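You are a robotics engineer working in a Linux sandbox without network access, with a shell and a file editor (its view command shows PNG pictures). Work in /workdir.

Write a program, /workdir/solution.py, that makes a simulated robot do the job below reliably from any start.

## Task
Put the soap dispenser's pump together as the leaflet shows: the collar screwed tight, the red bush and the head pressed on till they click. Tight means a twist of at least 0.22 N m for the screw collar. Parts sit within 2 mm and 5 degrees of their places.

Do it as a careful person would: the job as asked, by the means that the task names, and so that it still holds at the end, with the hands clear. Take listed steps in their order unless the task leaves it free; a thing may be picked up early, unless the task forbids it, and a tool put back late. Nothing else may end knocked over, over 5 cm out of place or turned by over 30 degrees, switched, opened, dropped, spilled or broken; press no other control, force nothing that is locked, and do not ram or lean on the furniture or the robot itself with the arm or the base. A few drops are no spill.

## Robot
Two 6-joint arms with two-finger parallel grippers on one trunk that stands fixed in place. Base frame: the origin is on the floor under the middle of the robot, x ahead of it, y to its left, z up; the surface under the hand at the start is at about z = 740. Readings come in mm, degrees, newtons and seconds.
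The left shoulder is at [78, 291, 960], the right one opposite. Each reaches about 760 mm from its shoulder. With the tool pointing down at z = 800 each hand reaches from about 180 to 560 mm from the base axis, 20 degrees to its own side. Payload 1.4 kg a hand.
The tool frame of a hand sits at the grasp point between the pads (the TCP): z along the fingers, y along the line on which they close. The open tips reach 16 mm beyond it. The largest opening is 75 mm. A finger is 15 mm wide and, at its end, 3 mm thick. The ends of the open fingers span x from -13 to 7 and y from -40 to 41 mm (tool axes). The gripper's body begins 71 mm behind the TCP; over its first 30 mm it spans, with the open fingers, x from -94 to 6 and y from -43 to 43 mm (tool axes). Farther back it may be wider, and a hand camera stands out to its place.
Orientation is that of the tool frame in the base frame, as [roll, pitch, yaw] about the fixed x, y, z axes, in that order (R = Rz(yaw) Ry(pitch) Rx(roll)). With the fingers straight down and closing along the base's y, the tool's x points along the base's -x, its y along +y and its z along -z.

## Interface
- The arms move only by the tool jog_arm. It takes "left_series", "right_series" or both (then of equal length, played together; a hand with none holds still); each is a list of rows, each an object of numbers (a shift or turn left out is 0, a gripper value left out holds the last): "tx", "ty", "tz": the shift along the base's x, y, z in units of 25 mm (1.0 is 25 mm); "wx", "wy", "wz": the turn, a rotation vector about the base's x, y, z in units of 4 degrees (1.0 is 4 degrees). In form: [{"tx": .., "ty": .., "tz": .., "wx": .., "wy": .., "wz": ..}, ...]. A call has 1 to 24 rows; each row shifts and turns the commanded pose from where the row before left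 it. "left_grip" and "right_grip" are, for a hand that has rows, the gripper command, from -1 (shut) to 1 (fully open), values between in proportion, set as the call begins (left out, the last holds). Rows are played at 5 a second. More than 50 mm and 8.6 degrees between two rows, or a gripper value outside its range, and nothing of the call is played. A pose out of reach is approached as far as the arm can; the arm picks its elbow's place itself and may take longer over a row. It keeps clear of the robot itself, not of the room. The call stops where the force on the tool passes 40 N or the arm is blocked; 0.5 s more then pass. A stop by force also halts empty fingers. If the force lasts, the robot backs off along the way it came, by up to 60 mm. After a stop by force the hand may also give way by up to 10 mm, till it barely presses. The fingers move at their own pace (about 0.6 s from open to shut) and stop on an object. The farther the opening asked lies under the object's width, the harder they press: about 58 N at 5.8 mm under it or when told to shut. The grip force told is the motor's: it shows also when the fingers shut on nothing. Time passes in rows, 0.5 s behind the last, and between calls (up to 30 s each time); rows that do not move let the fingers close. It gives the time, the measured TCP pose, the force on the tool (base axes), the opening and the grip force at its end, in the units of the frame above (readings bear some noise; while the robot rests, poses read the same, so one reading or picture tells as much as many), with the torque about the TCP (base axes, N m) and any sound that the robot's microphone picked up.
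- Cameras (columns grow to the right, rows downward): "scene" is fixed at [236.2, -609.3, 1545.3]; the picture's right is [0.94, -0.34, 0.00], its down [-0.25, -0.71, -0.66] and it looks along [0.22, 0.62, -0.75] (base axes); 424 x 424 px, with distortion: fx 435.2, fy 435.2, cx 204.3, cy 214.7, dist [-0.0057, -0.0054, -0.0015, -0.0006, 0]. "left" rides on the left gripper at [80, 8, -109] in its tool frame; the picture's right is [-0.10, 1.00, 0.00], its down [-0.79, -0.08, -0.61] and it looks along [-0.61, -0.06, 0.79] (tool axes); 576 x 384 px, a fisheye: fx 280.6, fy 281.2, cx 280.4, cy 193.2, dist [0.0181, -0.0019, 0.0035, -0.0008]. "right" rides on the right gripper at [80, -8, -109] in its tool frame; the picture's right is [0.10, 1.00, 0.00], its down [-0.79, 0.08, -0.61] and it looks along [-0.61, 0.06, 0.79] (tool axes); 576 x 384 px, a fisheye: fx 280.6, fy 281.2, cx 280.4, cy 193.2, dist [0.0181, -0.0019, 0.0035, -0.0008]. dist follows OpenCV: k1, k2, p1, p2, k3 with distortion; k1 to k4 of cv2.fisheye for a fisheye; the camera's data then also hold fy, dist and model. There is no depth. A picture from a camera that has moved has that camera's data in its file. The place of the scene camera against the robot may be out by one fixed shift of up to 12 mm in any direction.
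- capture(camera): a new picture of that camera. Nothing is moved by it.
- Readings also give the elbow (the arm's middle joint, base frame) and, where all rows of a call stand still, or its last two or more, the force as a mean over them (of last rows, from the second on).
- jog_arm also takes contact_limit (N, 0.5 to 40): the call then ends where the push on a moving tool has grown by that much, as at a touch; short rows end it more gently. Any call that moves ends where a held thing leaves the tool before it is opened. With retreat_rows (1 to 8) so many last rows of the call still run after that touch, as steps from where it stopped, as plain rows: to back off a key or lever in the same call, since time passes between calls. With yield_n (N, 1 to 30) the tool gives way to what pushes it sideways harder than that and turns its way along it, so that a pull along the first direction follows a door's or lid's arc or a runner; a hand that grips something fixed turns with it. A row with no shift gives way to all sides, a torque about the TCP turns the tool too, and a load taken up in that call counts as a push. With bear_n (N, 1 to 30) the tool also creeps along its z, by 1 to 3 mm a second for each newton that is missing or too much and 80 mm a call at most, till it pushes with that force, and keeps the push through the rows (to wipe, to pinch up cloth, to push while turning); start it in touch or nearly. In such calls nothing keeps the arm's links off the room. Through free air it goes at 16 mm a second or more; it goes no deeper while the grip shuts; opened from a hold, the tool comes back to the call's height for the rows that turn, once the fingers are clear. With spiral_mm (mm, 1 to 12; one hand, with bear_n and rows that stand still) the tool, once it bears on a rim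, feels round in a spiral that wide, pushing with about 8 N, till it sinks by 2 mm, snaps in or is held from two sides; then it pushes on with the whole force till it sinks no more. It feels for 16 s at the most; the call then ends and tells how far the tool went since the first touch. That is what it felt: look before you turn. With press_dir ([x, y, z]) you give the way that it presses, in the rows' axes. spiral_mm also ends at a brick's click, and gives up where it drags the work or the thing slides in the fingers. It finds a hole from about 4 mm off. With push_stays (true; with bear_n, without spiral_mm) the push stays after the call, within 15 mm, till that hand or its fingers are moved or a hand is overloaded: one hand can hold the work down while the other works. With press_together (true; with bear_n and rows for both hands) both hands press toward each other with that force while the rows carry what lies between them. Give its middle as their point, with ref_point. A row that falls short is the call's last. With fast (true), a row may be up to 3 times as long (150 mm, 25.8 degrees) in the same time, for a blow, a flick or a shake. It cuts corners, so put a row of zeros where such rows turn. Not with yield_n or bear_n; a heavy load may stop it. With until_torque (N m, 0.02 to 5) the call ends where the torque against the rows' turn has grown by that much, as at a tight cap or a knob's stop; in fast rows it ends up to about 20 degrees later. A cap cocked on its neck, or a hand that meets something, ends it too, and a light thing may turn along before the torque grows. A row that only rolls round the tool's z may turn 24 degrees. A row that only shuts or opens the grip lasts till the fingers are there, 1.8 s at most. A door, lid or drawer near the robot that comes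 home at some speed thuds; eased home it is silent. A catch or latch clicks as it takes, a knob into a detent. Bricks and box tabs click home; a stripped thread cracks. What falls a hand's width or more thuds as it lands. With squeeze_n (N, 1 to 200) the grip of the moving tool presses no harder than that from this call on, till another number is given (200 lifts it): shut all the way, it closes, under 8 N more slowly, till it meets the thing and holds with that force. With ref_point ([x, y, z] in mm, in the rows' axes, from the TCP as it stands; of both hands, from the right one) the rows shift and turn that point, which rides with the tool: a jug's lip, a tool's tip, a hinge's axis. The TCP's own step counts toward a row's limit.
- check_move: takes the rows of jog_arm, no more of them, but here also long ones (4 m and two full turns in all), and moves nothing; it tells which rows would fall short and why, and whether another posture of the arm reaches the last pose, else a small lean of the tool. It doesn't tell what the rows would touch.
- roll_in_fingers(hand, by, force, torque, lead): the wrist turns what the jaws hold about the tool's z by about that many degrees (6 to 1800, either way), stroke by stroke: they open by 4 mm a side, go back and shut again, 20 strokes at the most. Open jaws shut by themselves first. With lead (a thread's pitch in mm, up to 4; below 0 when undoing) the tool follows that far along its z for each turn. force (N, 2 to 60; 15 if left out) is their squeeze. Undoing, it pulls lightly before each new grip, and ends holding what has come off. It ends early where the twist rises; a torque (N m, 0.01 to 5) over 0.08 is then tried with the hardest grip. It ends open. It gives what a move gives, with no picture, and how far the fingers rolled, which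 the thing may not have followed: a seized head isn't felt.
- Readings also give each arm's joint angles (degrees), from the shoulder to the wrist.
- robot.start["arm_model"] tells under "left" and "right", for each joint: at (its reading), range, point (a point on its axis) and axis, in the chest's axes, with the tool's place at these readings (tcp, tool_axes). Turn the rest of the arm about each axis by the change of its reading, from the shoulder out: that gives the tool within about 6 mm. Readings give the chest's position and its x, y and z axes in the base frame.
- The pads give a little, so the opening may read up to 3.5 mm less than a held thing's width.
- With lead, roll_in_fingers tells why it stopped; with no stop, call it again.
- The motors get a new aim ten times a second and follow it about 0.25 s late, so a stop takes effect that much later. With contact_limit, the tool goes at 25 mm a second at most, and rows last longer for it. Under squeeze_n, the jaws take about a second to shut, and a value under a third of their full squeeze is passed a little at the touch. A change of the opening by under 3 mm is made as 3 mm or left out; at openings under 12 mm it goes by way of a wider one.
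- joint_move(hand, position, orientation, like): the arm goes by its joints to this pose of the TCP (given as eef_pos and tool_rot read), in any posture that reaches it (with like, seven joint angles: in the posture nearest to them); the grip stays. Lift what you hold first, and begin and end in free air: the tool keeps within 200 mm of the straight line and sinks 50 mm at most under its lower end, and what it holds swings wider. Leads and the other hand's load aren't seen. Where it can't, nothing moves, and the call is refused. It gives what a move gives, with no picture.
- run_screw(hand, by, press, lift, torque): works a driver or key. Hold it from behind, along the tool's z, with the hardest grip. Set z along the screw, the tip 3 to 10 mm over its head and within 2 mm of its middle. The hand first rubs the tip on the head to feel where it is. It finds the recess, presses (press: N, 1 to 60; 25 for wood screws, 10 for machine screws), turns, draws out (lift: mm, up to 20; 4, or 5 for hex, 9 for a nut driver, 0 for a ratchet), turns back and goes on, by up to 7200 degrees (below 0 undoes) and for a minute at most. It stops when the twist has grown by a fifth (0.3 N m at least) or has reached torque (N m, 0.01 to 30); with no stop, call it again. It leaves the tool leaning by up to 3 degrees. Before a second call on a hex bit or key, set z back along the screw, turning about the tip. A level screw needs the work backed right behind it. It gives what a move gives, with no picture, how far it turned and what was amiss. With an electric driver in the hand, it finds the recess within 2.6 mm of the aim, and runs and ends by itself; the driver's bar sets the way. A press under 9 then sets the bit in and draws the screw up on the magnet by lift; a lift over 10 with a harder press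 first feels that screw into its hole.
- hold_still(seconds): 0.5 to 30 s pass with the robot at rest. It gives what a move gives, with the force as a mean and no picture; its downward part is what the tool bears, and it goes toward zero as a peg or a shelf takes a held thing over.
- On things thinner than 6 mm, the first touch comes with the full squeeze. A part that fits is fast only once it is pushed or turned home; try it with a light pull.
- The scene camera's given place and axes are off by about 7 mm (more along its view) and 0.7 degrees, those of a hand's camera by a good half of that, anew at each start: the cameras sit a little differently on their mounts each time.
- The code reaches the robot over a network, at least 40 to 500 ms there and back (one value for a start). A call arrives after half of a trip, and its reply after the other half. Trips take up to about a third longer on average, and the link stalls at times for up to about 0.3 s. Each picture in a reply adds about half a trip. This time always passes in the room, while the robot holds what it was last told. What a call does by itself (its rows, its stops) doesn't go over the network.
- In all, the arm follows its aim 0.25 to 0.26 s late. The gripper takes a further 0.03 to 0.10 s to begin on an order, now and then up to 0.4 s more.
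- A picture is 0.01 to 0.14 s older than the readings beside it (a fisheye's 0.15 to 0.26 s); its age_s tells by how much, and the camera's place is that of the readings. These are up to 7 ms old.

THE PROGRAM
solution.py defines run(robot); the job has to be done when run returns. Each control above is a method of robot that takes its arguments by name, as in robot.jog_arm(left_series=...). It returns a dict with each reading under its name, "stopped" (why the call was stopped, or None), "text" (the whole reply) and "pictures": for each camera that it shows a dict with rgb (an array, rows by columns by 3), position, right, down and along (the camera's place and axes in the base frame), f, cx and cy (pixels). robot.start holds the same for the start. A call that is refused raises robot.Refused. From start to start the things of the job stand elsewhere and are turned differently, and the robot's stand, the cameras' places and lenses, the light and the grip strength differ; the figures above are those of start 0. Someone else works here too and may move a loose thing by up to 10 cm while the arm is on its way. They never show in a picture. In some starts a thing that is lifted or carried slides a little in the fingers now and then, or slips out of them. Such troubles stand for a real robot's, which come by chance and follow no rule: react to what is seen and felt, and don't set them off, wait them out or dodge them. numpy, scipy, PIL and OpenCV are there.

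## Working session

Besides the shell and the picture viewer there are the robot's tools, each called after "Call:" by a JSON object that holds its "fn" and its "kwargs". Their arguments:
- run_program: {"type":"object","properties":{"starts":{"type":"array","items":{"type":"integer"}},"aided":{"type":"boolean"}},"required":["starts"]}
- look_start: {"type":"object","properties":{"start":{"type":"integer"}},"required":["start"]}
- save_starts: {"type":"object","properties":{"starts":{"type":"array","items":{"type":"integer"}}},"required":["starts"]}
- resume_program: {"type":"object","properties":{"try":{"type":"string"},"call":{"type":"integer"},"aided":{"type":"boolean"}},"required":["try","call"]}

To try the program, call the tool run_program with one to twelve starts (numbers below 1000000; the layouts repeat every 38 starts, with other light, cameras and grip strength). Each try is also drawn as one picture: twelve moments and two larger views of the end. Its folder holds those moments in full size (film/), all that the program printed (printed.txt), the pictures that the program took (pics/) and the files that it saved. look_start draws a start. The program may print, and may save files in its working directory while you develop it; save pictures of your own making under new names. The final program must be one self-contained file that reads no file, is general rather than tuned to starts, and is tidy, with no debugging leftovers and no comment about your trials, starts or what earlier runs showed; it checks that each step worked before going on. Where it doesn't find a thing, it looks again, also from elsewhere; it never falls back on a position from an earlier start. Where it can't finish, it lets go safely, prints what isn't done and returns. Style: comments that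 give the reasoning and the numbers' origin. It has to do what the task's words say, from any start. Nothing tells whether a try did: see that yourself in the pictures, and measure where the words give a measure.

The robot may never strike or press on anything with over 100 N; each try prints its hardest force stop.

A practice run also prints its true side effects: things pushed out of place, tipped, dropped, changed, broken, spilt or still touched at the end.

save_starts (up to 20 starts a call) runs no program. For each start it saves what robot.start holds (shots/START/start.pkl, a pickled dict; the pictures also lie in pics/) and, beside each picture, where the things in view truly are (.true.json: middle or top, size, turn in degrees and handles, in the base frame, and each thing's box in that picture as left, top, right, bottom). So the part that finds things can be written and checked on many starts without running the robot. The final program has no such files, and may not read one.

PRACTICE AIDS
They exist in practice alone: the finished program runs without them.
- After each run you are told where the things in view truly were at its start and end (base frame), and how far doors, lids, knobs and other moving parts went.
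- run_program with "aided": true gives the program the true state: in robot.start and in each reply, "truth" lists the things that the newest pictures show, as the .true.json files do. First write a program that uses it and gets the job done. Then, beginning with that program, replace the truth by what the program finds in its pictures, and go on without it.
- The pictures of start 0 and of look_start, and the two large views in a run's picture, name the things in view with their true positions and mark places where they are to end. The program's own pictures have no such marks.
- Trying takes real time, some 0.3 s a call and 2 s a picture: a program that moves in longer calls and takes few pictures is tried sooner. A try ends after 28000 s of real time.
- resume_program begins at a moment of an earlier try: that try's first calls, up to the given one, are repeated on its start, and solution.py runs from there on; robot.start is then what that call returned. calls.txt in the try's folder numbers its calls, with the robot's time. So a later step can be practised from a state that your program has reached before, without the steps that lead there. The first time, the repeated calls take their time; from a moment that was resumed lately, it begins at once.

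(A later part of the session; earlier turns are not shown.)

```bash
cd /workdir; cat src/a_geometry.py src/b_solids.py src/c_parts.py
```

```text
import copy

import cv2
import numpy as np
from scipy.sparse.csgraph import dijkstra
from scipy.spatial import ConvexHull
from scipy.spatial.distance import cdist

# ======================================================================================
# Geometry.  Millimetres and degrees throughout; a pose is a 4 x 4 matrix.
# ======================================================================================

EX, EY, EZ = np.eye(3)


def norm(v):
    return np.linalg.norm(v, axis=-1)


def unit(v):
    return v / (norm(v)[..., None] + 1e-12)


def turn(vector):
    """Rotation matrix of a rotation vector."""
    return cv2.Rodrigues(np.radians(np.asarray(vector, float)))[0]


def turn_vector(R):
    """Rotation vector of a rotation matrix (OpenCV's own rounds small turns to zero)."""
    sine = np.array([R[2, 1] - R[1, 2], R[0, 2] - R[2, 0], R[1, 0] - R[0, 1]]) / 2
    cosine = (np.trace(R) - 1) / 2
    if cosine < -0.9:
        return np.degrees(cv2.Rodrigues(np.ascontiguousarray(R))[0].ravel())
    return unit(sine) * np.degrees(np.arctan2(norm(sine), cosine))


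def angle(a, b):
    return np.degrees(np.arctan2(norm(np.cross(a, b)), np.sum(a * b, -1)))


def swing(a, b):
    """The least rotation that takes direction a to direction b."""
    axis = np.cross(a, b)
    if norm(axis) < 1e-9:
        axis = np.cross(a, EX if abs(a[0]) < 0.9 else EY)
    return turn(unit(axis) * angle(a, b))


def pose(place=(0, 0, 0), R=np.eye(3)):
    T = np.eye(4)
    T[:3, :3], T[:3, 3] = R, place
    return T


def inverse(T):
    return pose(-T[:3, :3].T @ T[:3, 3], T[:3, :3].T)


def carry(T, points):
    return np.asarray(points, float) @ T[:3, :3].T + T[:3, 3]


def nudge(T, step):
    """T after a small step (shift, rotation vector) in its own axes."""
    return T @ pose(step[:3], turn(step[3:]))


def gap(A, B):
    """The step that nudges A to B."""
    D = inverse(A) @ B
    return np.r_[D[:3, 3], turn_vector(D[:3, :3])]


def shifted(T, shift):
    return pose(shift) @ T


def slopes(function, size, h=1e-3):
    """Jacobian at zero of a function of `size` numbers."""
    at_zero = function(np.zeros(size))
    return np.array([function(h * e) - at_zero for e in np.eye(size)]).T / h


# ======================================================================================
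# Solids: what a body of known shape looks like from a given eye, and what it hides.
# ======================================================================================

# An outline is a table with one row per point: its place, the edge's direction, the way
# out of the body (zero on a crease, which has the body on both sides), and the length of
# edge that the point stands for.
PLACE, ALONG, OUTWARD, LENGTH = slice(0, 3), slice(3, 6), slice(6, 9), 9
SKIN = 0.3          # a sight line has to go this deep into a body to count as blocked


class Solid:
    """Subclasses give `edges` (place, direction, the two face normals, length, convexity), and
    a ball that holds the body (`middle`, `extent`)."""

    def sharp_outline(self, eye):
        place, along, first, second, length, convex = self.edges
        sight = eye - place
        faces = np.sum(first * sight, 1) > 0, np.sum(second * sight, 1) > 0
        rim = (faces[0] ^ faces[1]) & convex
        crease = faces[0] & faces[1] & (np.sum(first * second, 1) < 0.8)
        return np.c_[place, along, (first + second) * rim[:, None], length][rim | crease]

    def outline(self, eye):
        return self.sharp_outline(eye)


class Round(Solid):
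    """A body turned about z.  The profile (radius, height) runs counter-clockwise."""

    CELLS = 8       # cells per mm of the table that says what lies inside

    def __init__(self, colour, profile, at=(0, 0, 0)):
        self.colour, self.at = colour, np.array(at, float)
        self.profile = V = np.array(profile, float)
        self.sides = np.roll(V, -1, 0) - V
        self.normals = unit(self.sides[:, ::-1] * [1, -1])
        self.low, self.high, self.radius = V[:, 1].min(), V[:, 1].max(), V[:, 0].max()
        rows = []
        for i, (r, z) in enumerate(V):
            count = int(2 * np.pi * r / 0.6)
            a = (np.arange(count) + 0.5) * 2 * np.pi / max(count, 1)
            out, one = np.c_[np.cos(a), np.sin(a), 0 * a], np.ones(count)
            m, n = self.normals[i - 1], self.normals[i]
            rows.append((self.at + r * out + z * EZ, np.cross(EZ, out), m[0] * out + m[1] * EZ,
                         n[0] * out + n[1] * EZ, 0.6 * one, (m[0] * n[1] > m[1] * n[0]) & (one > 0)))
        self.edges = [np.concatenate(column) for column in zip(*rows)]
        self.middle = self.at + (self.low + self.high) / 2 * EZ
        self.extent = np.hypot(self.radius, (self.high - self.low) / 2)
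        cells = np.zeros((int((self.high - self.low + 2) * self.CELLS),
                          int((self.radius + 1) * self.CELLS)), np.uint8)
        corners = (V - [0, self.low - 1]) * self.CELLS * 16
        cv2.fillPoly(cells, [corners.round().astype(np.int32)], 1, shift=4)
        self.cells = cv2.erode(cells, np.ones((2 * round(SKIN * self.CELLS) + 1,) * 2, np.uint8)) > 0

    def outline(self, eye):
        """The sharp edges, and the two lines where the sight grazes each outer wall."""
        rows = [self.sharp_outline(eye)]
        e = eye - self.at
        for (r, z), side, n in zip(self.profile, self.sides, self.normals):
            cosine = (r - n[1] * (e[2] - z) / n[0]) / (norm(e[:2]) + 1e-9) if n[0] > 1e-3 else 2
            if abs(cosine) >= 1:
                continue
            count = max(1, int(norm(side) / 0.6))
            share = (np.arange(count)[:, None] + 0.5) / count
            for a in np.arctan2(e[1], e[0]) + np.arccos(cosine) * np.array([1, -1]):
                out = np.array([np.cos(a), np.sin(a), 0])
                along = side[0] * out + side[1] * EZ
                rest = np.r_[unit(along), n[0] * out + n[1] * EZ, norm(side) / count]
                rows.append(np.c_[self.at + r * out + z * EZ + share * along, np.tile(rest, (count, 1))])
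        return np.vstack(rows)

    def blocks(self, points, eye):
        """Which of the points this body hides: the sight lines are walked through its hull."""
        P, D = points - self.at, unit(eye - points)
        a, b = np.sum(D[:, :2] ** 2, 1) + 1e-9, np.sum(P[:, :2] * D[:, :2], 1)
        root = np.sqrt(np.maximum(b * b - a * (np.sum(P[:, :2] ** 2, 1) - self.radius ** 2), 0))
        ends = np.sort((np.array([[self.low], [self.high]]) - P[:, 2]) / (D[:, 2] + 1e-9), 0)
        near = np.maximum(np.maximum((-b - root) / a, ends[0]), 0)
        far = np.minimum(np.minimum((root - b) / a, ends[1]), norm(eye - points))
        hit = far > near
        if hit.any():
            span = (far - near)[hit]
            steps = near[hit, None] + span[:, None] * np.linspace(0, 1, int(span.max() / 0.8) + 3)
            Q = P[hit, None] + D[hit, None] * steps[..., None]
            i = ((Q[..., 2] - self.low + 1) * self.CELLS + 0.5).astype(int)
            j = (np.hypot(Q[..., 0], Q[..., 1]) * self.CELLS + 0.5).astype(int)
            hit[hit] = self.cells[i, j].any(1)
        return hit

    def distance(self, points):
        P = points - self.at
        d = np.c_[norm(P[:, :2]), P[:, 2]][:, None] - self.profile
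        share = np.clip(np.sum(d * self.sides, 2) / np.sum(self.sides ** 2, 1), 0, 1)
        return norm(d - share[..., None] * self.sides).min(1)


class Block(Solid):
    """The convex hull of some corners."""

    def __init__(self, colour, corners, spacing=1.0):
        self.colour, self.corners = colour, np.array(corners, float)
        self.middle = self.corners.mean(0)
        self.extent = norm(self.corners - self.middle).max()
        hull = ConvexHull(self.corners)
        self.planes = np.unique(hull.equations.round(6), axis=0)
        rows = []
        for i, (triangle, neighbours) in enumerate(zip(hull.simplices, hull.neighbors)):
            for k, j in enumerate(neighbours):
                first, second = hull.equations[[i, j], :3]
                if i < j and first @ second < 0.9999:
                    a, b = self.corners[np.delete(triangle, k)]
                    count = max(1, int(norm(b - a) / spacing))
                    share = (np.arange(count)[:, None] + 0.5) / count
                    rest = unit(b - a), first, second, norm(b - a) / count, True
                    rows.append([a + share * (b - a)] + [np.repeat([v], count, 0) for v in rest])
        self.edges = [np.concatenate(column) for column in zip(*rows)]

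    def blocks(self, points, eye):
        start = points @ self.planes[:, :3].T + self.planes[:, 3] + SKIN
        end = self.planes[:, :3] @ eye + self.planes[:, 3] + SKIN
        crossing = start / (start - end + 1e-12)
        enters = np.where(start > 0, np.where(end > 0, 2, crossing), 0).max(1)
        leaves = np.where((start <= 0) & (end > 0), crossing, 1).min(1)
        return enters < leaves

    def distance(self, points):
        return (points @ self.planes[:, :3].T + self.planes[:, 3]).max(-1)


class Squashed(Solid):
    """A soft solid, flattened along its y to a share of its width."""

    def __init__(self, solid, share):
        self.solid, self.scale = solid, np.array([1, share, 1])
        self.colour, self.middle, self.extent = solid.colour, solid.middle, solid.extent

    def outline(self, eye):
        rows = self.solid.outline(eye / self.scale)
        return rows * np.r_[self.scale, self.scale, 1 / self.scale, 1]

    def blocks(self, points, eye):
        return self.solid.blocks(points / self.scale, eye / self.scale)


def box(colour, xs, ys, zs, spacing=1.0):
    return Block(colour, [(x, y, z) for x in xs for y in ys for z in zs], spacing)


def cup(colour, outer, inner, low, high, at=(0, 0, 0)):
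    return Round(colour, [(inner, low), (outer, low), (outer, high), (inner, high)], at)


def hidden(points, eye, bodies):
    """Which points the bodies [(solids, pose)] hide from the eye."""
    out = np.zeros(len(points), bool)
    for solids, T in bodies:
        back = inverse(T)
        P, e = carry(back, points), carry(back, eye)
        sight = unit(P - e)
        for solid in solids:
            near = ~out & (norm(np.cross(sight, solid.middle - e)) < solid.extent)
            if near.any():
                out[near] = solid.blocks(P[near], e)
    return out


# ======================================================================================
# The things of the job.
# ======================================================================================
DIM = dict(
    ring=dict(R=16.4, H=9.9, zf=5.9, rs=12.9, c=0.8, zc=2., ri=11.3),
    barrel=dict(R=16, H=80.2, r=10.8, ri=8.75, z1=68.7, z2=71.8, c=2.1, zc=4.),
    tube=dict(R=8.1, H=70, z=60, r=3, ri=6.5),
    ball=dict(R=6),
    spring=dict(R=8.0, H=36),
    piston=dict(R=8.25, H=66.8, z=12.1, r=4.7, c=.3, ct=1.0),
    bush=dict(R=10.6, H=15, z=5.8, rs=8.2, ri=5.2, c=.6),
    collar=dict(R=20.6, H=22.5, ri=11.7, t=2.1),
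    head=dict(R=15.9, H=24.5, z=15.3, zc=11.7, r=8, L=41.2, w0=6.6, w1=3.55, a0=17.8, a1=17.4, b0=22.8, b1=22.6),
    bottle=dict(R=30, H=142, z1=105.7, z2=124.2, r=16.5, ri=13.25, l1=34.2, l2=89.2, c=2.),
    long=dict(L=160, W=44.2, rs=7, rp=11.8, hp=20, rr=16.3, hr=19.6, rg=5.3, hg=25.6),
    short=dict(L=128, W=44.2, rb=13.7, ra=5, ha=18, rg=4.4, hg=31.4, rh=11.3, hh=20),
)
def make(name, **over):
    p = type('P', (), {**DIM[name], **over})
    if name == 'ring':
        return [Round('orange', [(p.ri, 0), (p.rs - p.c, 0), (p.rs, p.zc), (p.rs, p.zf), (p.R, p.zf), (p.R, p.H), (p.ri, p.H)])]
    if name == 'barrel':
        return [Round('white', [(4, 0), (p.r - p.c, 0), (p.r, p.zc), (p.r, p.z1), (p.R, p.z1), (p.R, p.z2), (p.r, p.z2), (p.r, p.H), (p.ri, p.H), (p.ri, 6), (4, 2)])]
    if name == 'tube':
        return [Round('yellow', [(0, 0), (p.r, 0), (p.r, p.z), (p.R, p.z), (p.R, p.H), (p.ri, p.H), (2, p.H - 6), (0, p.H - 6)])]
    if name == 'ball':
        return [Round('blue', [(p.R * np.sin(a), p.R * (1 - np.cos(a))) for a in np.linspace(0, np.pi, 19)])]
    if name == 'spring':
        return [Round('steel', [(0, 0), (p.R, 0), (p.R, p.H), (0, p.H)])]
    if name == 'piston':
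        return [Round('grey', [(0, 0), (p.R - p.c, 0), (p.R, p.c), (p.R, p.z - p.c), (p.R - p.c, p.z), (p.r, p.z), (p.r, p.H - p.ct), (p.r - p.ct, p.H), (0, p.H)])]
    if name == 'bush':
        return [Round('crimson', [(p.ri + 1, 0), (p.rs - p.c, 0), (p.rs, p.c), (p.rs, p.z), (p.R, p.z), (p.R, p.H), (p.ri, p.H), (p.ri, 1)])]
    if name == 'collar':
        return [Round('teal', [(17.5, 0), (p.R, 0), (p.R, p.H), (p.ri, p.H), (p.ri, p.H - p.t), (17.5, p.H - p.t)])]
    if name == 'head':
        return [Round('teal', [(5, 0), (p.r, 0), (p.r, p.zc), (p.R, p.z), (p.R, p.H), (0, p.H), (0, 12), (5, 12)]),
                Block('teal', [(y, s * w, z) for s in (1, -1) for w, y, z in ((p.w0, 13, p.a0), (p.w0, 13, p.b0), (p.w1, p.L, p.a1), (p.w1, p.L, p.b1))])]
    if name == 'bottle':
        return [Round('green', [(0, 0), (p.R - p.c, 0), (p.R, p.c), (p.R, p.l1), (0, p.l1)]),
                Round('teal', [(0, p.l1), (p.R + .1, p.l1), (p.R + .1, p.l2), (0, p.l2)]),
                Round('green', [(0, p.l2), (p.R, p.l2), (p.R, p.z1), (p.r, p.z2), (p.r, p.H), (p.ri, p.H), (p.ri, 100), (0, 100)])]
    if name == 'long':
        return [box('wood', (-p.L, p.L), (-p.W, p.W), (0, 12), 2), cup('wood', p.rs, 4, 12, 74, (128, 0, 0)), cup('wood', p.rp, p.rp - 2.5, 12, p.hp, (64, 0, 0)),
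                cup('wood', p.rr, p.rr - 2.5, 12, p.hr), cup('wood', p.rg, 0, 12, p.hg, (-64, 0, 0))]
    if name == 'short':
        return [box('wood', (-p.L, p.L), (-p.W, p.W), (0, 12), 2), cup('wood', p.rb, p.rb - 2.5, 12, 62, (-96, 0, 0)), cup('wood', p.ra, p.ra - 2, 12, p.ha, (-32, 0, 0)),
                cup('wood', p.rg, 0, 12, p.hg, (32, 0, 0)), cup('wood', p.rh, p.rh - 2.5, 12, p.hh, (96, 0, 0))]
SHAPES = {name: make(name) for name in DIM}
SHAPES['leaflet'] = [Block('white', [(x, y, z) for y in (-210, 210) for x, z in ((0, 0), (193, 0), (133, 265))], 4)]


def gripper(opening):
    """The fingers (a tip and a root each) and, last, the body behind them, in the tool's frame.
    A section gives z, the edge towards the camera and the far edge (x), inner and outer face (y)."""
    sections = [(15.1, 6.9, -5.9, -0.1, 2.6), (-12.9, 7.9, -29.6, 0.7, 6.8), (-58, 9.5, -67.8, 2.1, 23.7)]
    rings = [[(near, inner, z), (near, outer, z), (far, inner, z), (far, inner + 2, z)]
             for z, near, far, inner, outer in sections]
    fingers = [Block('black', (np.array(a + b) + [0, opening / 2, 0]) * [1, side, 1])
               for a, b in zip(rings, rings[1:]) for side in (1, -1)]
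    reach = max(45, opening / 2 + 26)
    return fingers + [box('black', (-94, 11), (-reach, reach), (-130, -53), 20)]
```

```bash
cd /workdir; cat src/d_view.py
```

```text
# ======================================================================================
# Pictures, and fitting a known shape to one.
# ======================================================================================

# Colours as the hand cameras see them beside the grey table: hue, its play, and the least
# saturation; for the pale and dark ones, the range of brightness (the table has 100).
HUES = {'crimson': (1, 4, 0.55), 'orange': (10.5, 4, 0.55), 'wood': (33, 5, 0.35),
        'yellow': (45.5, 4.5, 0.35), 'teal': (184, 14, 0.22), 'blue': (223, 12, 0.4)}
GREYS = {'green': (30, 300), 'white': (50, 300), 'grey': (25, 70), 'black': (1, 48)}


def ramp(x, zero, one):
    return np.clip((x - zero) / (one - zero), 0, 1)


def disc(size):
    return cv2.getStructuringElement(cv2.MORPH_ELLIPSE, (size, size))


class View:
    """A hand camera's picture, scaled so that the grey table reads 100 in every channel."""

    def __init__(self, picture, table_grey):
        self.rgb = (picture['rgb'] * (100 / np.asarray(table_grey))).astype(np.float32)
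        self.focal = np.array([picture['f'], picture['fy']])
        self.centre = np.array([picture['cx'], picture['cy']])
        self.bend = np.r_[np.asarray(picture['dist'])[::-1], 1]
        self.soft = cv2.GaussianBlur(self.rgb, (0, 0), 0.8)
        self.light = self.rgb.mean(2)
        self.chroma = self.rgb @ np.exp(2j * np.pi * np.arange(3) / 3) / (self.light + 8)
        self.maps = {}

    def pixel(self, points):
        off = norm(points[..., :2]) + 1e-9
        theta = np.arctan2(off, points[..., 2])
        scale = theta * np.polyval(self.bend, theta ** 2) / off
        return self.centre + self.focal * points[..., :2] * scale[..., None]

    def ray(self, pixels):
        m = (np.asarray(pixels, float) - self.centre) / self.focal
        theta = bent = norm(m) + 1e-9
        for _ in range(5):
            theta = bent / np.polyval(self.bend, theta ** 2)
        return np.concatenate([m * (np.sin(theta) / bent)[..., None], np.cos(theta)[..., None]], -1)

    def shows(self, pixels, border=4):
        """Inside the frame and the lens's circle."""
        size = np.array(self.rgb.shape[1::-1])
        return (((pixels > border) & (pixels < size - 1 - border)).all(-1)
                & (norm(pixels - self.centre) < 285 - border))

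    def wires(self):
        """The spring mirrors its surroundings and has no colour of its own.  This gives a view
        that is bright wherever the picture is full of lines under five pixels wide."""
        if 'wires' not in self.maps:
            light = np.log(self.soft.mean(2) + 25)
            thin = cv2.morphologyEx(light, cv2.MORPH_CLOSE, disc(5)) - cv2.morphologyEx(light, cv2.MORPH_OPEN, disc(5))
            busy = cv2.GaussianBlur(cv2.morphologyEx(ramp(thin, 0.02, 0.07), cv2.MORPH_CLOSE, disc(7)), (0, 0), 1.0)
            view = self.maps['wires'] = copy.copy(self)
            view.rgb = view.soft = np.dstack([40 * busy] * 3)
            view.maps = {'steel': busy, 'wires': view}
        return self.maps['wires']

    def likeness(self, colour):
        """For each pixel, 0 to 1: how well it matches a colour, in light or in shade."""
        if colour not in self.maps:
            strength = np.abs(self.chroma)
            if colour in HUES:
                hue, play, least = HUES[colour]
                turned = self.chroma * np.exp(-1j * np.radians(hue))
                like = (ramp(turned.real, 0.55 * least, least)
                        * ramp(np.abs(np.angle(turned, deg=True)), 1.7 * play, play))
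            else:
                # Warm and cool light shift greys along the hue of 38 degrees; green lies across that.
                green = (self.chroma * np.exp(-1j * np.radians(128))).real
                dark, bright = GREYS[colour]
                like = (ramp(self.light, 0.7 * dark, dark) * ramp(self.light, 1.3 * bright, bright)
                        * ramp(strength, 0.35, 0.22)
                        * (ramp(green, 0.03, 0.07) if colour == 'green' else ramp(green, 0.1, 0.06)))
            self.maps[colour] = like.astype(np.float32)
        return self.maps[colour]


def sample(image, pixels, how=cv2.INTER_LINEAR):
    return cv2.remap(image, pixels.astype(np.float32), None, how, borderMode=cv2.BORDER_REPLICATE)


def square(steps):
    return np.stack(np.meshgrid(steps, steps, indexing='ij'), -1).reshape(-1, 2)


def on_rim(rows):
    return norm(rows[:, OUTWARD]) > 0


class Outline:
    """The points of a body's outline that a view shows, about `spacing` pixels apart.
    T is the body's pose and `others` lists (solids, pose), all in the camera's frame.
    `trusted` picks the rows of the outline to use."""

    def __init__(self, view, solids, T, others=(), spacing=2.0, trusted=None):
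        eye = inverse(T)[:3, 3]
        parts = [solid.outline(eye) for solid in solids]
        rows = np.vstack(parts)
        colours = np.repeat([solid.colour for solid in solids], [len(part) for part in parts])
        P = carry(T, rows[:, PLACE])
        length = rows[:, LENGTH] * norm(np.cross(rows[:, ALONG] @ T[:3, :3].T, unit(P)))
        covered = np.cumsum(length / norm(P) * view.focal[0] * (1 if trusted is None else trusted(rows)))
        self.spacing = max(spacing, covered[-1] * spacing / 1200)       # long outlines are thinned
        keep = np.diff((covered / self.spacing).astype(int), prepend=0) > 0
        keep[keep] = ~hidden(P[keep], np.zeros(3), [(solids, T)])
        self.whole = keep.sum()
        keep[keep] = view.shows(view.pixel(P[keep])) & ~hidden(P[keep], np.zeros(3), others)
        self.view, self.rows, self.colours = view, rows[keep], colours[keep]
        self.on_rim = on_rim(self.rows)
        self.count = keep.sum()

    def project(self, T):
        """Pixels, their normals (out of the body), and how a nudge of T moves them that way."""
        view, local, R = self.view, self.rows[:, PLACE], T[:3, :3]
        P = carry(T, local)
        pixels = view.pixel(P)
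        J = np.stack([view.pixel(P + 1e-3 * axis) - pixels for axis in R.T], -1) * 1e3
        along = unit(np.einsum('nij,nj->ni', J, self.rows[:, ALONG]))
        normals = along[:, ::-1] * [1, -1]
        outward = np.einsum('nij,nj->ni', J, self.rows[:, OUTWARD])
        normals *= np.where(np.sum(normals * outward, 1) < 0, -1, 1)[:, None]
        by_shift = np.einsum('ni,nij->nj', normals, J)
        return pixels, normals, np.c_[by_shift, np.radians(np.cross(local, by_shift))]

    def likeness(self, pixels):
        """How well the pixels (one row per point) match the colour of each point's solid."""
        out = np.zeros(pixels.shape[:2], np.float32)
        for colour in set(self.colours):
            mine = self.colours == colour
            out[mine] = sample(self.view.likeness(colour), pixels[mine])
        return out

    def edges(self, pixels, normals, reach):
        """Edges in the picture across each point: their offsets, and how much each looks like ours."""
        t = np.arange(-reach - 2, reach + 2.1, 0.5)
        line = pixels[:, None] + normals[:, None] * t[:, None]
        aside = (normals[:, ::-1] * [-1, 1])[:, None]
        rgb = sum(sample(self.view.rgb, line + k * aside, cv2.INTER_CUBIC) for k in (-1, 0, 1)) / 3
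        step = norm(rgb[:, 2:] - rgb[:, :-2])
        before, here, after = step[:, 2:-4], step[:, 3:-3], step[:, 4:-2]
        offsets = t[4:-4] + 0.25 * np.clip((before - after) / np.minimum(before - 2 * here + after, -1e-6), -1, 1)
        like = self.likeness(line)
        colour = np.where(self.on_rim[:, None], like[:, :-8], np.minimum(like[:, :-8], like[:, 8:]))
        # Grain gives steps of up to 4 per pixel; a step of 8 counts half.
        worth = ((here >= before) & (here > after)) * here ** 2 / (here ** 2 + 8 ** 2)
        return offsets, worth * (0.1 + 0.9 * colour)

    def match(self, pixels, normals, shifts):
        """For each shift in the picture, how well the outline then lies on edges of its colour."""
        at, n = pixels[:, None] + shifts, normals[:, None]
        aside = n[..., ::-1] * [-1, 1]
        soft = self.view.soft
        across = norm(sample(soft, at + 1.2 * n) - sample(soft, at - 1.2 * n))
        along = norm(sample(soft, at + 1.2 * aside) - sample(soft, at - 1.2 * aside))
        return (np.maximum(across - along, 0) / (across + 12) * (0.1 + 0.9 * self.likeness(at - 2 * n))).mean(0)

    def search(self, T, reach):
        """The best shift within `reach` pixels."""
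        stride = 1 if reach < 14 else 2
        shifts = square(np.arange(-(reach // stride), reach // stride + 1) * stride)
        score = self.match(*self.project(T)[:2], shifts) * (1 - 0.15 * (norm(shifts) / reach) ** 2)
        return shifts[score.argmax()]


def misfit(solid, points, eye):
    """How far errors of the model, blur and shading may lead a fit astray, as a covariance in the
    body's own axes.  A round body is symmetric about the plane through its axis and the eye, so
    they mostly act within that plane."""
    if not isinstance(solid, Round):
        return spread(0.15, 0.15, 0.15, 0.1, 0.1, 0.1)
    middle = points[:, 2].mean() * EZ
    sight = eye - middle
    side, none = unit(np.cross(EZ, sight)), np.zeros(3)
    modes = np.array([np.r_[0.35 * EZ, none], np.r_[0.012 * sight, none], np.r_[none, 1.0 * side],
                      np.r_[0.1 * side, none], np.r_[none, 0.3 * unit(sight)]]) @ adjoint(pose(middle)).T
    return modes.T @ modes


class Fit:
    """A body's pose in a view, from a guess with covariance `doubt` (in the body's own axes).

    It holds the pose T; what the picture alone says of the nudge from the guess (`info`, `pull`,
    as Belief.learn takes them); the `count` of outline points in sight; the `share` of them that
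    lie on an edge; and the `surprise`, in standard deviations, of the pose found."""

    # Blur and shading move all edges of a body alike, which no number of points averages out:
    # by about this many pixels sideways, downward and out of the body.
    COMMON = np.array([0.15, 0.15, 0.5])
    # The spring's outline is lost in any clutter behind it, and the pale bottle's on the table.
    # So fewer of their points are found, and these less exactly.
    USUAL, COARSE = {'steel': 0.5, 'green': 0.85}, {'steel': 2.5, 'green': 2.0}

    def __init__(self, view, solids, guess, doubt, others=(), trusted=None):
        self.T, self.share, self.count, self.surprise = guess, 0.0, 0, np.inf
        coarse = self.COARSE.get(solids[0].colour, 1)
        if solids[0].colour == 'steel':
            view, trusted = view.wires(), on_rim
        outline = Outline(view, solids, guess, others, 4.0, trusted)
        if outline.count < 4:
            return
        slack = misfit(solids[0], outline.rows[:, PLACE], inverse(guess)[:3, 3]) * coarse ** 2
        doubt = doubt + slack + spread(0.05, 0.05, 0.05, 0.05, 0.05, 0.05)
        prior = np.linalg.inv(doubt)
        _, normals, J = outline.project(guess)
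        play = np.sqrt(np.sum(J @ doubt * J, 1).max())
        if play > 1.2:
            shift = outline.search(guess, int(min(3 * play + 1, 40)))
            left = np.linalg.inv(J.T @ J + prior)
            self.T = nudge(guess, left @ J.T @ (normals @ shift))
            bend = J - normals @ np.linalg.lstsq(normals, J, rcond=None)[0]
            play = np.sqrt(np.sum(bend @ doubt * bend, 1).mean())
        start = np.clip(1.5 * play, 1.2, 5)
        # Each point is drawn to the edges near it; `blur` says how near, and shrinks.
        for k, blur in enumerate([*np.geomspace(start, 0.7, 3 + int(2 * start)), 0.7, 0.7]):
            if k % 3 == 0:
                outline = Outline(view, solids, self.T, others, 2.0, trusted)
                if outline.count < 8:
                    return
            pixels, normals, J = outline.project(self.T)
            offsets, worth = outline.edges(pixels, normals, int(2 * blur + 2))
            worth = worth * np.exp(-0.5 * (offsets / blur) ** 2)
            total = worth.sum(1)
            self.found = total / (total + 0.15)
            misses = np.sum(worth * offsets, 1) / (total + 1e-9) + J @ gap(guess, self.T)
            A = np.c_[J, normals, outline.on_rim]
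            weighed = A.T * self.found / (0.5 * coarse) ** 2
            H, g = weighed @ A, weighed @ misses
            drop = H[:6, 6:] @ np.linalg.inv(H[6:, 6:] + np.diag((self.COMMON * coarse) ** -2))
            self.info, self.pull = H[:6, :6] - drop @ H[6:, :6], g[:6] - drop @ g[6:]
            step = np.linalg.solve(self.info + prior, self.pull)
            self.T = nudge(guess, step)
        self.info, self.pull = self.discounted(slack)
        self.outline, self.count = outline, outline.count
        self.share = np.average(self.found > 0.5, weights=0.2 + outline.on_rim) / self.USUAL.get(solids[0].colour, 1)
        self.surprise = np.sqrt(step @ prior @ step)

    def discounted(self, slack):
        """`info` and `pull` if the measurement bears a further error of covariance `slack`."""
        discount = np.linalg.inv(np.eye(6) + self.info @ slack)
        return discount @ self.info, discount @ self.pull
```

```bash
cd /workdir; cat src/e_belief.py src/f_arm.py
```

```text
# ======================================================================================
# The arms' build, and the belief about where everything truly is.
# ======================================================================================

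TABLE = 740.0
SIDES = ('left', 'right')
SHOULDERS = {'left': (60, 300, 960), 'right': (60, -300, 960)}
# From robot.start['arm_model']: for each joint the offset that leads to it, its axis and its
# built-in bend.  The joints are base, shoulder, elbow, wrist pitch, wrist yaw and roll.
LINKS = [((0, 0, 0), 2, 0), ((20, 0, 0), 1, 0), ((0, 0, 264), 1, -13.76),
         ((0, 0, 252.24), 1, 13.76), ((0, 0, 74), 0, 0), ((0, 0, 0), 2, 0)]
TOOL = pose((44, 0, 166.3))
# The joints' ranges, less a few degrees; the elbow is also kept off its straight position.
RANGES = np.array([(-140, 140), (-80, 110), (42, 168), (-84, 84), (-84, 84), (-113, 113)])
MOUNTS = {'left': pose((80, 8, -109), turn((-28.50, -31.35, 91.73))),
          'right': pose((80, -8, -109), turn((-30.61, -27.72, 81.03)))}
# Half the slack between each motor and its link, measured with the hand cameras.
SLACK = np.array([0.11, 0.025, 0.0, 0.03, 0.085, 0.03])


def links(q):
    """The frames behind the six joints and the tool's frame, from the arm's base.  q may be a stack."""
    T, frames = np.eye(4), []
    for j, (offset, axis, bend) in enumerate(LINKS):
        a, u, v = np.radians(q[..., j] + bend), (axis + 1) % 3, (axis + 2) % 3
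        step = np.zeros(q.shape[:-1] + (4, 4)) + pose(offset)
        step[..., u, u] = step[..., v, v] = np.cos(a)
        step[..., v, u], step[..., u, v] = np.sin(a), -np.sin(a)
        T = T @ step
        frames.append(T)
    return np.stack(frames + [T @ TOOL], -3)


def joints_for(T):
    """The joint angles for tool poses given from the arm's base; NaN where out of reach."""
    R = T[..., :3, :3]
    x, y, z = np.moveaxis(T[..., :3, 3] - R @ TOOL[:3, 3], -1, 0)
    base = np.arctan2(y, x)
    c, s = np.cos(base)[..., None], np.sin(base)[..., None]
    ahead, aside = c * R[..., 0, :] + s * R[..., 1, :], c * R[..., 1, :] - s * R[..., 0, :]
    dip = np.arctan2(ahead[..., 2], R[..., 2, 2]) % (2 * np.pi)
    upper, fore, wrist = (LINKS[j][0][2] for j in (2, 3, 4))
    r, z = np.hypot(x, y) - LINKS[1][0][0] - wrist * np.sin(dip), z - wrist * np.cos(dip)
    cosine = (r * r + z * z - upper ** 2 - fore ** 2) / (2 * upper * fore)
    elbow = np.arccos(np.where(np.abs(cosine) < 1, cosine, np.nan))
    shoulder = np.arctan2(r, z) - np.arctan2(fore * np.sin(elbow), upper + fore * np.cos(elbow))
    q = [base, shoulder, elbow, dip - shoulder - elbow, -np.arcsin(np.clip(aside[..., 2], -1, 1)),
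         np.arctan2(aside[..., 0], aside[..., 1])]
    return np.degrees(np.stack(q, -1)) - [bend for _, _, bend in LINKS]


def adjoint(T):
    """Turns a nudge of the frame T into the same motion as a nudge of the frame T is given in."""
    A = np.kron(np.eye(2), T[:3, :3])
    A[:3, 3:] = np.radians(np.cross(T[:3, 3], T[:3, :3].T).T)
    return A


def joint_levers(q):
    """The nudge of the tool for one degree of each joint."""
    frames = links(q)
    back = inverse(frames[6])
    return np.array([adjoint(back @ frames[j])[:, 3 + LINKS[j][1]] for j in range(6)]).T


def error_terms(q):
    """How an arm's 16 joint errors add to its motors' angles: six fixed offsets, the droop of the
    four loaded joints (as the sine of their link's lean), and six that wander as the arm moves."""
    lean = np.radians(np.cumsum(q[..., 1:4], -1))
    A = np.zeros(q.shape + (16,)) + np.c_[np.eye(6), np.zeros((6, 4)), np.eye(6)]
    A[..., [1, 2, 3], [6, 7, 8]] = np.sin(lean)
    A[..., 4, 9] = -np.sin(np.radians(q[..., 4])) * np.cos(lean[..., 2])
    return A


def spread(*deviations):
    return np.diag(np.square(np.array(deviations, float)))


class Known:
    """A pose T, and by J how it is nudged by an error in each number of the belief."""

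    def __init__(self, T, J):
        self.T, self.J = T, J

    def __matmul__(self, other):
        if isinstance(other, Known):
            return Known(self.T @ other.T, adjoint(inverse(other.T)) @ self.J + other.J)
        return Known(self.T @ other, adjoint(inverse(other)) @ self.J)

    def seen_from(self, other):
        return Known(inverse(other.T), -adjoint(other.T) @ other.J) @ self


class Belief:
    """One Kalman filter over the arms' errors, the cameras' mounts and the things' poses.

    The readings are several millimetres and degrees off, and the parts fit within one; so every
    picture is used to learn the arms along with the things.  A thing's pose is kept in the frame
    that it moves with: the room's, a hand's or another thing's."""

    WANDER = np.array([0.07, 0.05, 0.05, 0.08, 0.08, 0.08])     # what the model leaves unexplained

    def __init__(self, things):
        names = [side + what for side in SIDES for what in (' base', ' mount', ' joints')] + list(things)
        ends = np.cumsum([16 if name.endswith('joints') else 6 for name in names])
        self.slots = {name: slice(a, b) for name, a, b in zip(names, np.r_[0, ends], ends)}
        self.cov = np.zeros((ends[-1], ends[-1]))
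        self.values, self.frames, self.shapes = {}, {}, dict(things)
        self.motors, self.slack = {}, {side: np.zeros(6) for side in SIDES}
        # The deviations are those of the arms and mounts from one setting-up to the next.
        for side in SIDES:
            self.put(side + ' base', pose(SHOULDERS[side]), spread(8, 5, 4, 0.4, 0.9, 0.4))
            self.put(side + ' mount', MOUNTS[side], spread(2.5, 2.5, 5, 0.35, 0.35, 0.35))
            slot = self.slots[side + ' joints']
            self.values[side + ' joints'] = np.r_[np.zeros(6), 0.2, 0.1, 0.3, 0.3, np.zeros(6)]
            self.cov[slot, slot] = spread(0.8, 0.8, 0.8, 2.5, 2.5, 2.5, 0.4, 0.4, 0.4, 0.4, *self.WANDER)

    def fixed(self, T):
        return Known(T, np.zeros((6, len(self.cov))))

    def own(self, name):
        return Known(self.values[name], np.eye(len(self.cov))[self.slots[name]])

    def put(self, name, known, noise, frame='room'):
        """Sets a pose (plain or Known) within a frame, with added noise in its own axes."""
        known, slot = known if isinstance(known, Known) else self.fixed(known), self.slots[name]
        across = known.J @ self.cov
        within = across @ known.J.T + noise
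        self.cov[slot], self.cov[:, slot] = across, across.T
        self.cov[slot, slot] = within
        self.values[name], self.frames[name] = known.T, frame

    def attach(self, name, frame, noise):
        self.put(name, self.where(name).seen_from(self.where(frame)), noise, frame)

    def loosen(self, name, noise):
        self.cov[self.slots[name], self.slots[name]] += noise

    def forget(self, name):
        self.values.pop(name, None)
        self.frames.pop(name, None)

    def true_joints(self, side, q):
        return q + error_terms(q) @ self.values[side + ' joints']

    def where(self, name):
        """The Known pose in the room of a thing, or of a hand's tool."""
        if name == 'room':
            return self.fixed(np.eye(4))
        if name not in SIDES:
            return self.where(self.frames[name]) @ self.own(name)
        q = self.true_joints(name, self.motors[name]) + self.slack[name]
        arm = self.fixed(links(q)[6])
        arm.J[:, self.slots[name + ' joints']] = joint_levers(q) @ error_terms(self.motors[name])
        return self.own(name + ' base') @ arm

    def at(self, name):
        """The same as a plain pose."""
        if name == 'room':
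            return np.eye(4)
        if name not in SIDES:
            return self.at(self.frames[name]) @ self.values[name]
        return self.values[name + ' base'] @ links(self.true_joints(name, self.motors[name]) + self.slack[name])[6]

    def camera(self, side):
        return self.where(side) @ self.own(side + ' mount')

    def doubt(self, known):
        return known.J @ self.cov @ known.J.T

    def learn(self, known, info, pull):
        """Takes in a measured nudge of a Known pose, as its information and information * nudge."""
        gain = self.cov @ known.J.T @ np.linalg.inv(np.eye(6) + info @ self.doubt(known))
        step = gain @ pull
        self.cov = self.cov - gain @ info @ known.J @ self.cov
        self.cov = (self.cov + self.cov.T) / 2
        for name, value in self.values.items():
            mine = step[self.slots[name]]
            self.values[name] = nudge(value, mine) if value.ndim == 2 else value + mine

    def move(self, side, q):
        """Takes in the motors' new angles.  The links trail them by the slack."""
        change = q - self.motors.get(side, q)
        slack = np.clip(self.slack[side] - change, -SLACK, SLACK)
        self.shake(side, 1 - np.exp(-norm(change) / 25), 0.3 * np.abs(slack - self.slack[side]))
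        self.motors[side], self.slack[side] = q, slack

    def shake(self, side, share, extra=0.0):
        """Forgets a share of the arm's wandering errors."""
        end = self.slots[side + ' joints'].stop
        slot, kept = slice(end - 6, end), 1 - share
        self.values[side + ' joints'][-6:] *= kept
        self.cov[slot] *= kept
        self.cov[:, slot] *= kept
        self.cov[slot, slot] += np.diag((1 - kept ** 2) * self.WANDER ** 2 + extra ** 2)


# ======================================================================================
# Moving an arm.
# ======================================================================================

class Trouble(Exception):
    """A step didn't work; the text says how."""


# Friction stops each motor this far short of its aim, give or take SCATTER (degrees).
DEAD_BAND = np.array([0.19, 0.48, 0.40, 0.28, 0.31, 0.25])
SCATTER = 0.13
STIFFNESS = np.array([80, 80, 80, 10, 10, 10])      # N m a radian, from pressing on the table
OPEN = 75.0


def between(A, B, share):
    """The pose part of the way from A to B, on a straight line."""
    return nudge(A, share * gap(A, B))


def ramp_to(a, b, pace, turning=6.5):
    """Even steps from one posture to another: `pace` mm and `turning` degrees of the tool at most."""
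    tools = links(a + (b - a) * np.linspace(0, 1, 5)[:, None])[:, 6]
    steps = np.array([gap(A, B) for A, B in zip(tools, tools[1:])])
    count = int(4 * max(norm(steps[:, :3]).max() / pace, norm(steps[:, 3:]).max() / turning, np.abs(b - a).max() / 40)) + 1
    return a + (b - a) * np.arange(1, count + 1)[:, None] / count


class Arm:
    """Moves are planned in the motors' angles and handed over as rows of tool steps, so that each
    joint's dead band can be made up for by itself."""

    def __init__(self, side, robot, belief):
        self.side, self.robot, self.belief = side, robot, belief
        self.other, self.load, self.grey = None, None, None
        self.note(robot.start)
        self.aim = self.q.copy()        # where the motors were last told to go
        self.bias = np.zeros(6)         # the aim, less the reading, at which a motor doesn't push

    @property
    def q(self):
        return self.belief.motors[self.side]

    @property
    def tool(self):
        return self.belief.at(self.side)

    def note(self, reply):
        """Takes the readings of a reply.  The joint angles are rounded to 0.1 degree, which is
        0.7 mm at the tool, so they are refined by the tool's and the elbow's readings."""
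        side, mirror = self.side, 1 if self.side == 'right' else -1
        a = reply[side + '_joint angles']
        rough = np.array([mirror * a[0], a[1], a[3], a[4], mirror * (a[5] - 90), mirror * a[6]])
        roll, pitch, yaw = reply[side + '_tool_rot']
        read = pose(np.subtract(reply[side + '_eef_pos'], SHOULDERS[side]),
                    turn(yaw * EZ) @ turn(pitch * EY) @ turn(roll * EX))
        elbow = np.subtract(reply[side + '_elbow'], SHOULDERS[side])

        def misses(step):
            frames = links(rough + step)
            off = gap(read, frames[6])
            return np.r_[step / 0.04, off[:3] / 0.1, off[3:] / 0.04, (frames[2, :3, 3] - elbow) / 0.1]

        self.belief.move(side, rough - np.linalg.lstsq(slopes(misses, 6), misses(np.zeros(6)), rcond=None)[0])
        self.opening = reply[side + '_grip_width']
        self.force = np.array(reply.get(side + '_mean force', reply[side + '_wrist_force']))
        self.reply = reply

    def motors_for(self, T):
        """The motors' angles that truly put the tool at T (or a stack); NaN where none do."""
        true = joints_for(inverse(self.belief.values[self.side + ' base']) @ T)
        q = true
        for _ in range(2):
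            q = q + true - self.belief.true_joints(self.side, q)
        return np.where(((q > RANGES[:, 0]) & (q < RANGES[:, 1])).all(-1, keepdims=True), q, np.nan)

    def frames(self, q):
        return self.belief.values[self.side + ' base'] @ links(self.belief.true_joints(self.side, q))

    def play(self, aims, opening=None, **options):
        """Sends the motors through the aims, one a row.  Returns why it stopped short, or None."""
        if opening is not None:
            options[self.side + '_grip'] = float(np.clip(2 * opening / OPEN - 1, -1, 1))
        aims = [q for a, b in zip([self.aim, *aims], aims) for q in ramp_to(a, b, 44, 7.5)]
        for first in range(0, len(aims), 24):
            batch = np.array([self.aim, *aims[first:first + 24]])
            tools = links(batch)[:, 6]
            steps = [np.r_[(B - A)[:3, 3] / 25, turn_vector(B[:3, :3] @ A[:3, :3].T) / 4]
                     for A, B in zip(tools, tools[1:])]
            rows = [dict(zip(('tx', 'ty', 'tz', 'wx', 'wy', 'wz'), step.tolist())) for step in steps]
            self.note(self.robot.jog_arm(**{self.side + '_series': rows}, **options))
            self.aim = batch[-1]
            # After a stop, or a row that fell short, the robot's own aim is about where the arm is.
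            if self.reply['stopped']:
                self.aim = self.q + self.bias
                return self.reply['stopped']
        return None

    def strain_for(self, q, push, twist=0.0):
        """How far beyond the postures q the motors must aim to push the load straight down with
        `push` N, and to twist it clockwise with `twist` N m.  Aiming lower would not do: the
        wrist is so much softer than the arm that the hand would swerve."""
        point = self.belief.values[self.load][:3, 3] if self.load else 15 * EZ
        levers = adjoint(pose(-point)) @ joint_levers(q)
        down = -self.frames(q)[6, 2, :3]
        return np.degrees((np.degrees(push * down @ levers[:3]) / 1000 + twist * down @ levers[3:]) / STIFFNESS)

    def follow(self, path, pace=30.0, free=True, push=0.0, **options):
        """Goes through motor angles, `pace` mm a row at most, leading each joint by its dead band.
        In `free` air, what is left of the way teaches the bias."""
        aims = []
        for a, b in zip([self.q, *path], path):
            way = np.clip((b - a) / 0.1, -1, 1)
            aims += [q + self.bias + way * DEAD_BAND + (push and self.strain_for(q, push)) for q in ramp_to(a, b, pace)]
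        stopped = self.play(aims + aims[-1:], **options)
        if free and not stopped:
            short = path[-1] - self.q
            missed = joint_levers(self.q) @ short
            if norm(missed[:3]) > 18 or norm(missed[3:]) > 4:
                log('SHORT', self.side, path[-1], self.q, self.other.q)
                self.aim = self.q + self.bias
                return 'fell short'
            self.bias += 0.3 * np.clip(short, -0.5, 0.5) * (np.abs(b - a) > 0.3)
        return stopped

    def straight(self, goal, start=None):
        """Motor angles along the straight line to the tool pose `goal`."""
        start = self.tool if start is None else start
        step = gap(start, goal)
        count = int(max(norm(step[:3]) / 10, norm(step[3:]) / 5)) + 1
        return self.motors_for(np.array([between(start, goal, k / count) for k in range(1, count + 1)]))

    def line(self, goal, pace=15.0, **options):
        path = self.straight(goal)
        if np.isnan(path).any():
            raise Trouble('a straight move leaves the reach of the arm')
        return self.follow(path, pace, **options)

    def step_joints(self, change):
        """A small move of some joints, while the others rest in the middle of their dead bands."""
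        way, start = np.sign(change), self.q
        change = change + (way * SLACK + self.belief.slack[self.side]) * (way != 0)
        aim = start + change + self.bias + way * DEAD_BAND
        self.play([(self.aim + aim) / 2, aim])
        self.bias += 0.35 * np.clip(start + change - self.q, -0.5, 0.5)

    def settle(self, goal, tip, across=0.4, along=1.0, tilt=1.0, axis=EZ, tries=10):
        """Brings the tool's point `tip` to where it is in the pose `goal`, within tolerances across
        and along an axis of the room.  Every joint that moves adds its scatter, so each step
        takes the few joints that promise the least error.  Returns whether it got there."""
        to_axis = swing(axis, EZ)
        for attempt in range(tries + 1):
            T = self.tool
            into = to_axis @ T[:3, :3]
            weigh = np.diag(1 / np.array([across, across, along, tilt, tilt, 5 * tilt]))
            weigh = weigh @ np.kron(np.eye(2), into) @ adjoint(pose(-tip))
            miss = weigh @ gap(T, goal)
            if max(norm(miss[:2]), abs(miss[2]), norm(miss[3:])) < 1:
                return True
            if attempt == tries:
                return False
            levers, best = weigh @ joint_levers(self.q), (np.inf, None)
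            for chosen in (np.arange(1, 64)[:, None] >> np.arange(6)) % 2 > 0:
                A, change = levers[:, chosen], np.zeros(6)
                change[chosen] = np.linalg.solve(A.T @ A + 1e-3 * np.eye(chosen.sum()), A.T @ miss)
                # Scatter counts half: an unlucky step can be taken again.
                cost = norm(miss - levers @ change) ** 2 + 0.5 * SCATTER ** 2 * np.sum(A * A)
                best = min(best, (cost, change), key=lambda option: option[0])
            self.step_joints(best[1])

    def fingers(self, opening, squeeze=None):
        options = {} if squeeze is None else {'squeeze_n': squeeze}
        self.play([self.aim] * (1 if squeeze is None else 6), opening, **options)

    def photo(self):
        picture = self.robot.capture(camera=self.side)['pictures'][self.side]
        return self.develop(picture)

    def develop(self, picture):
        """A View that also remembers who took it, and in which posture."""
        view = View(picture, self.grey)
        view.arm, view.q = self, self.q
        view.hands = gripper(self.opening), (gripper(self.other.opening), self.other.tool)
        return view
```

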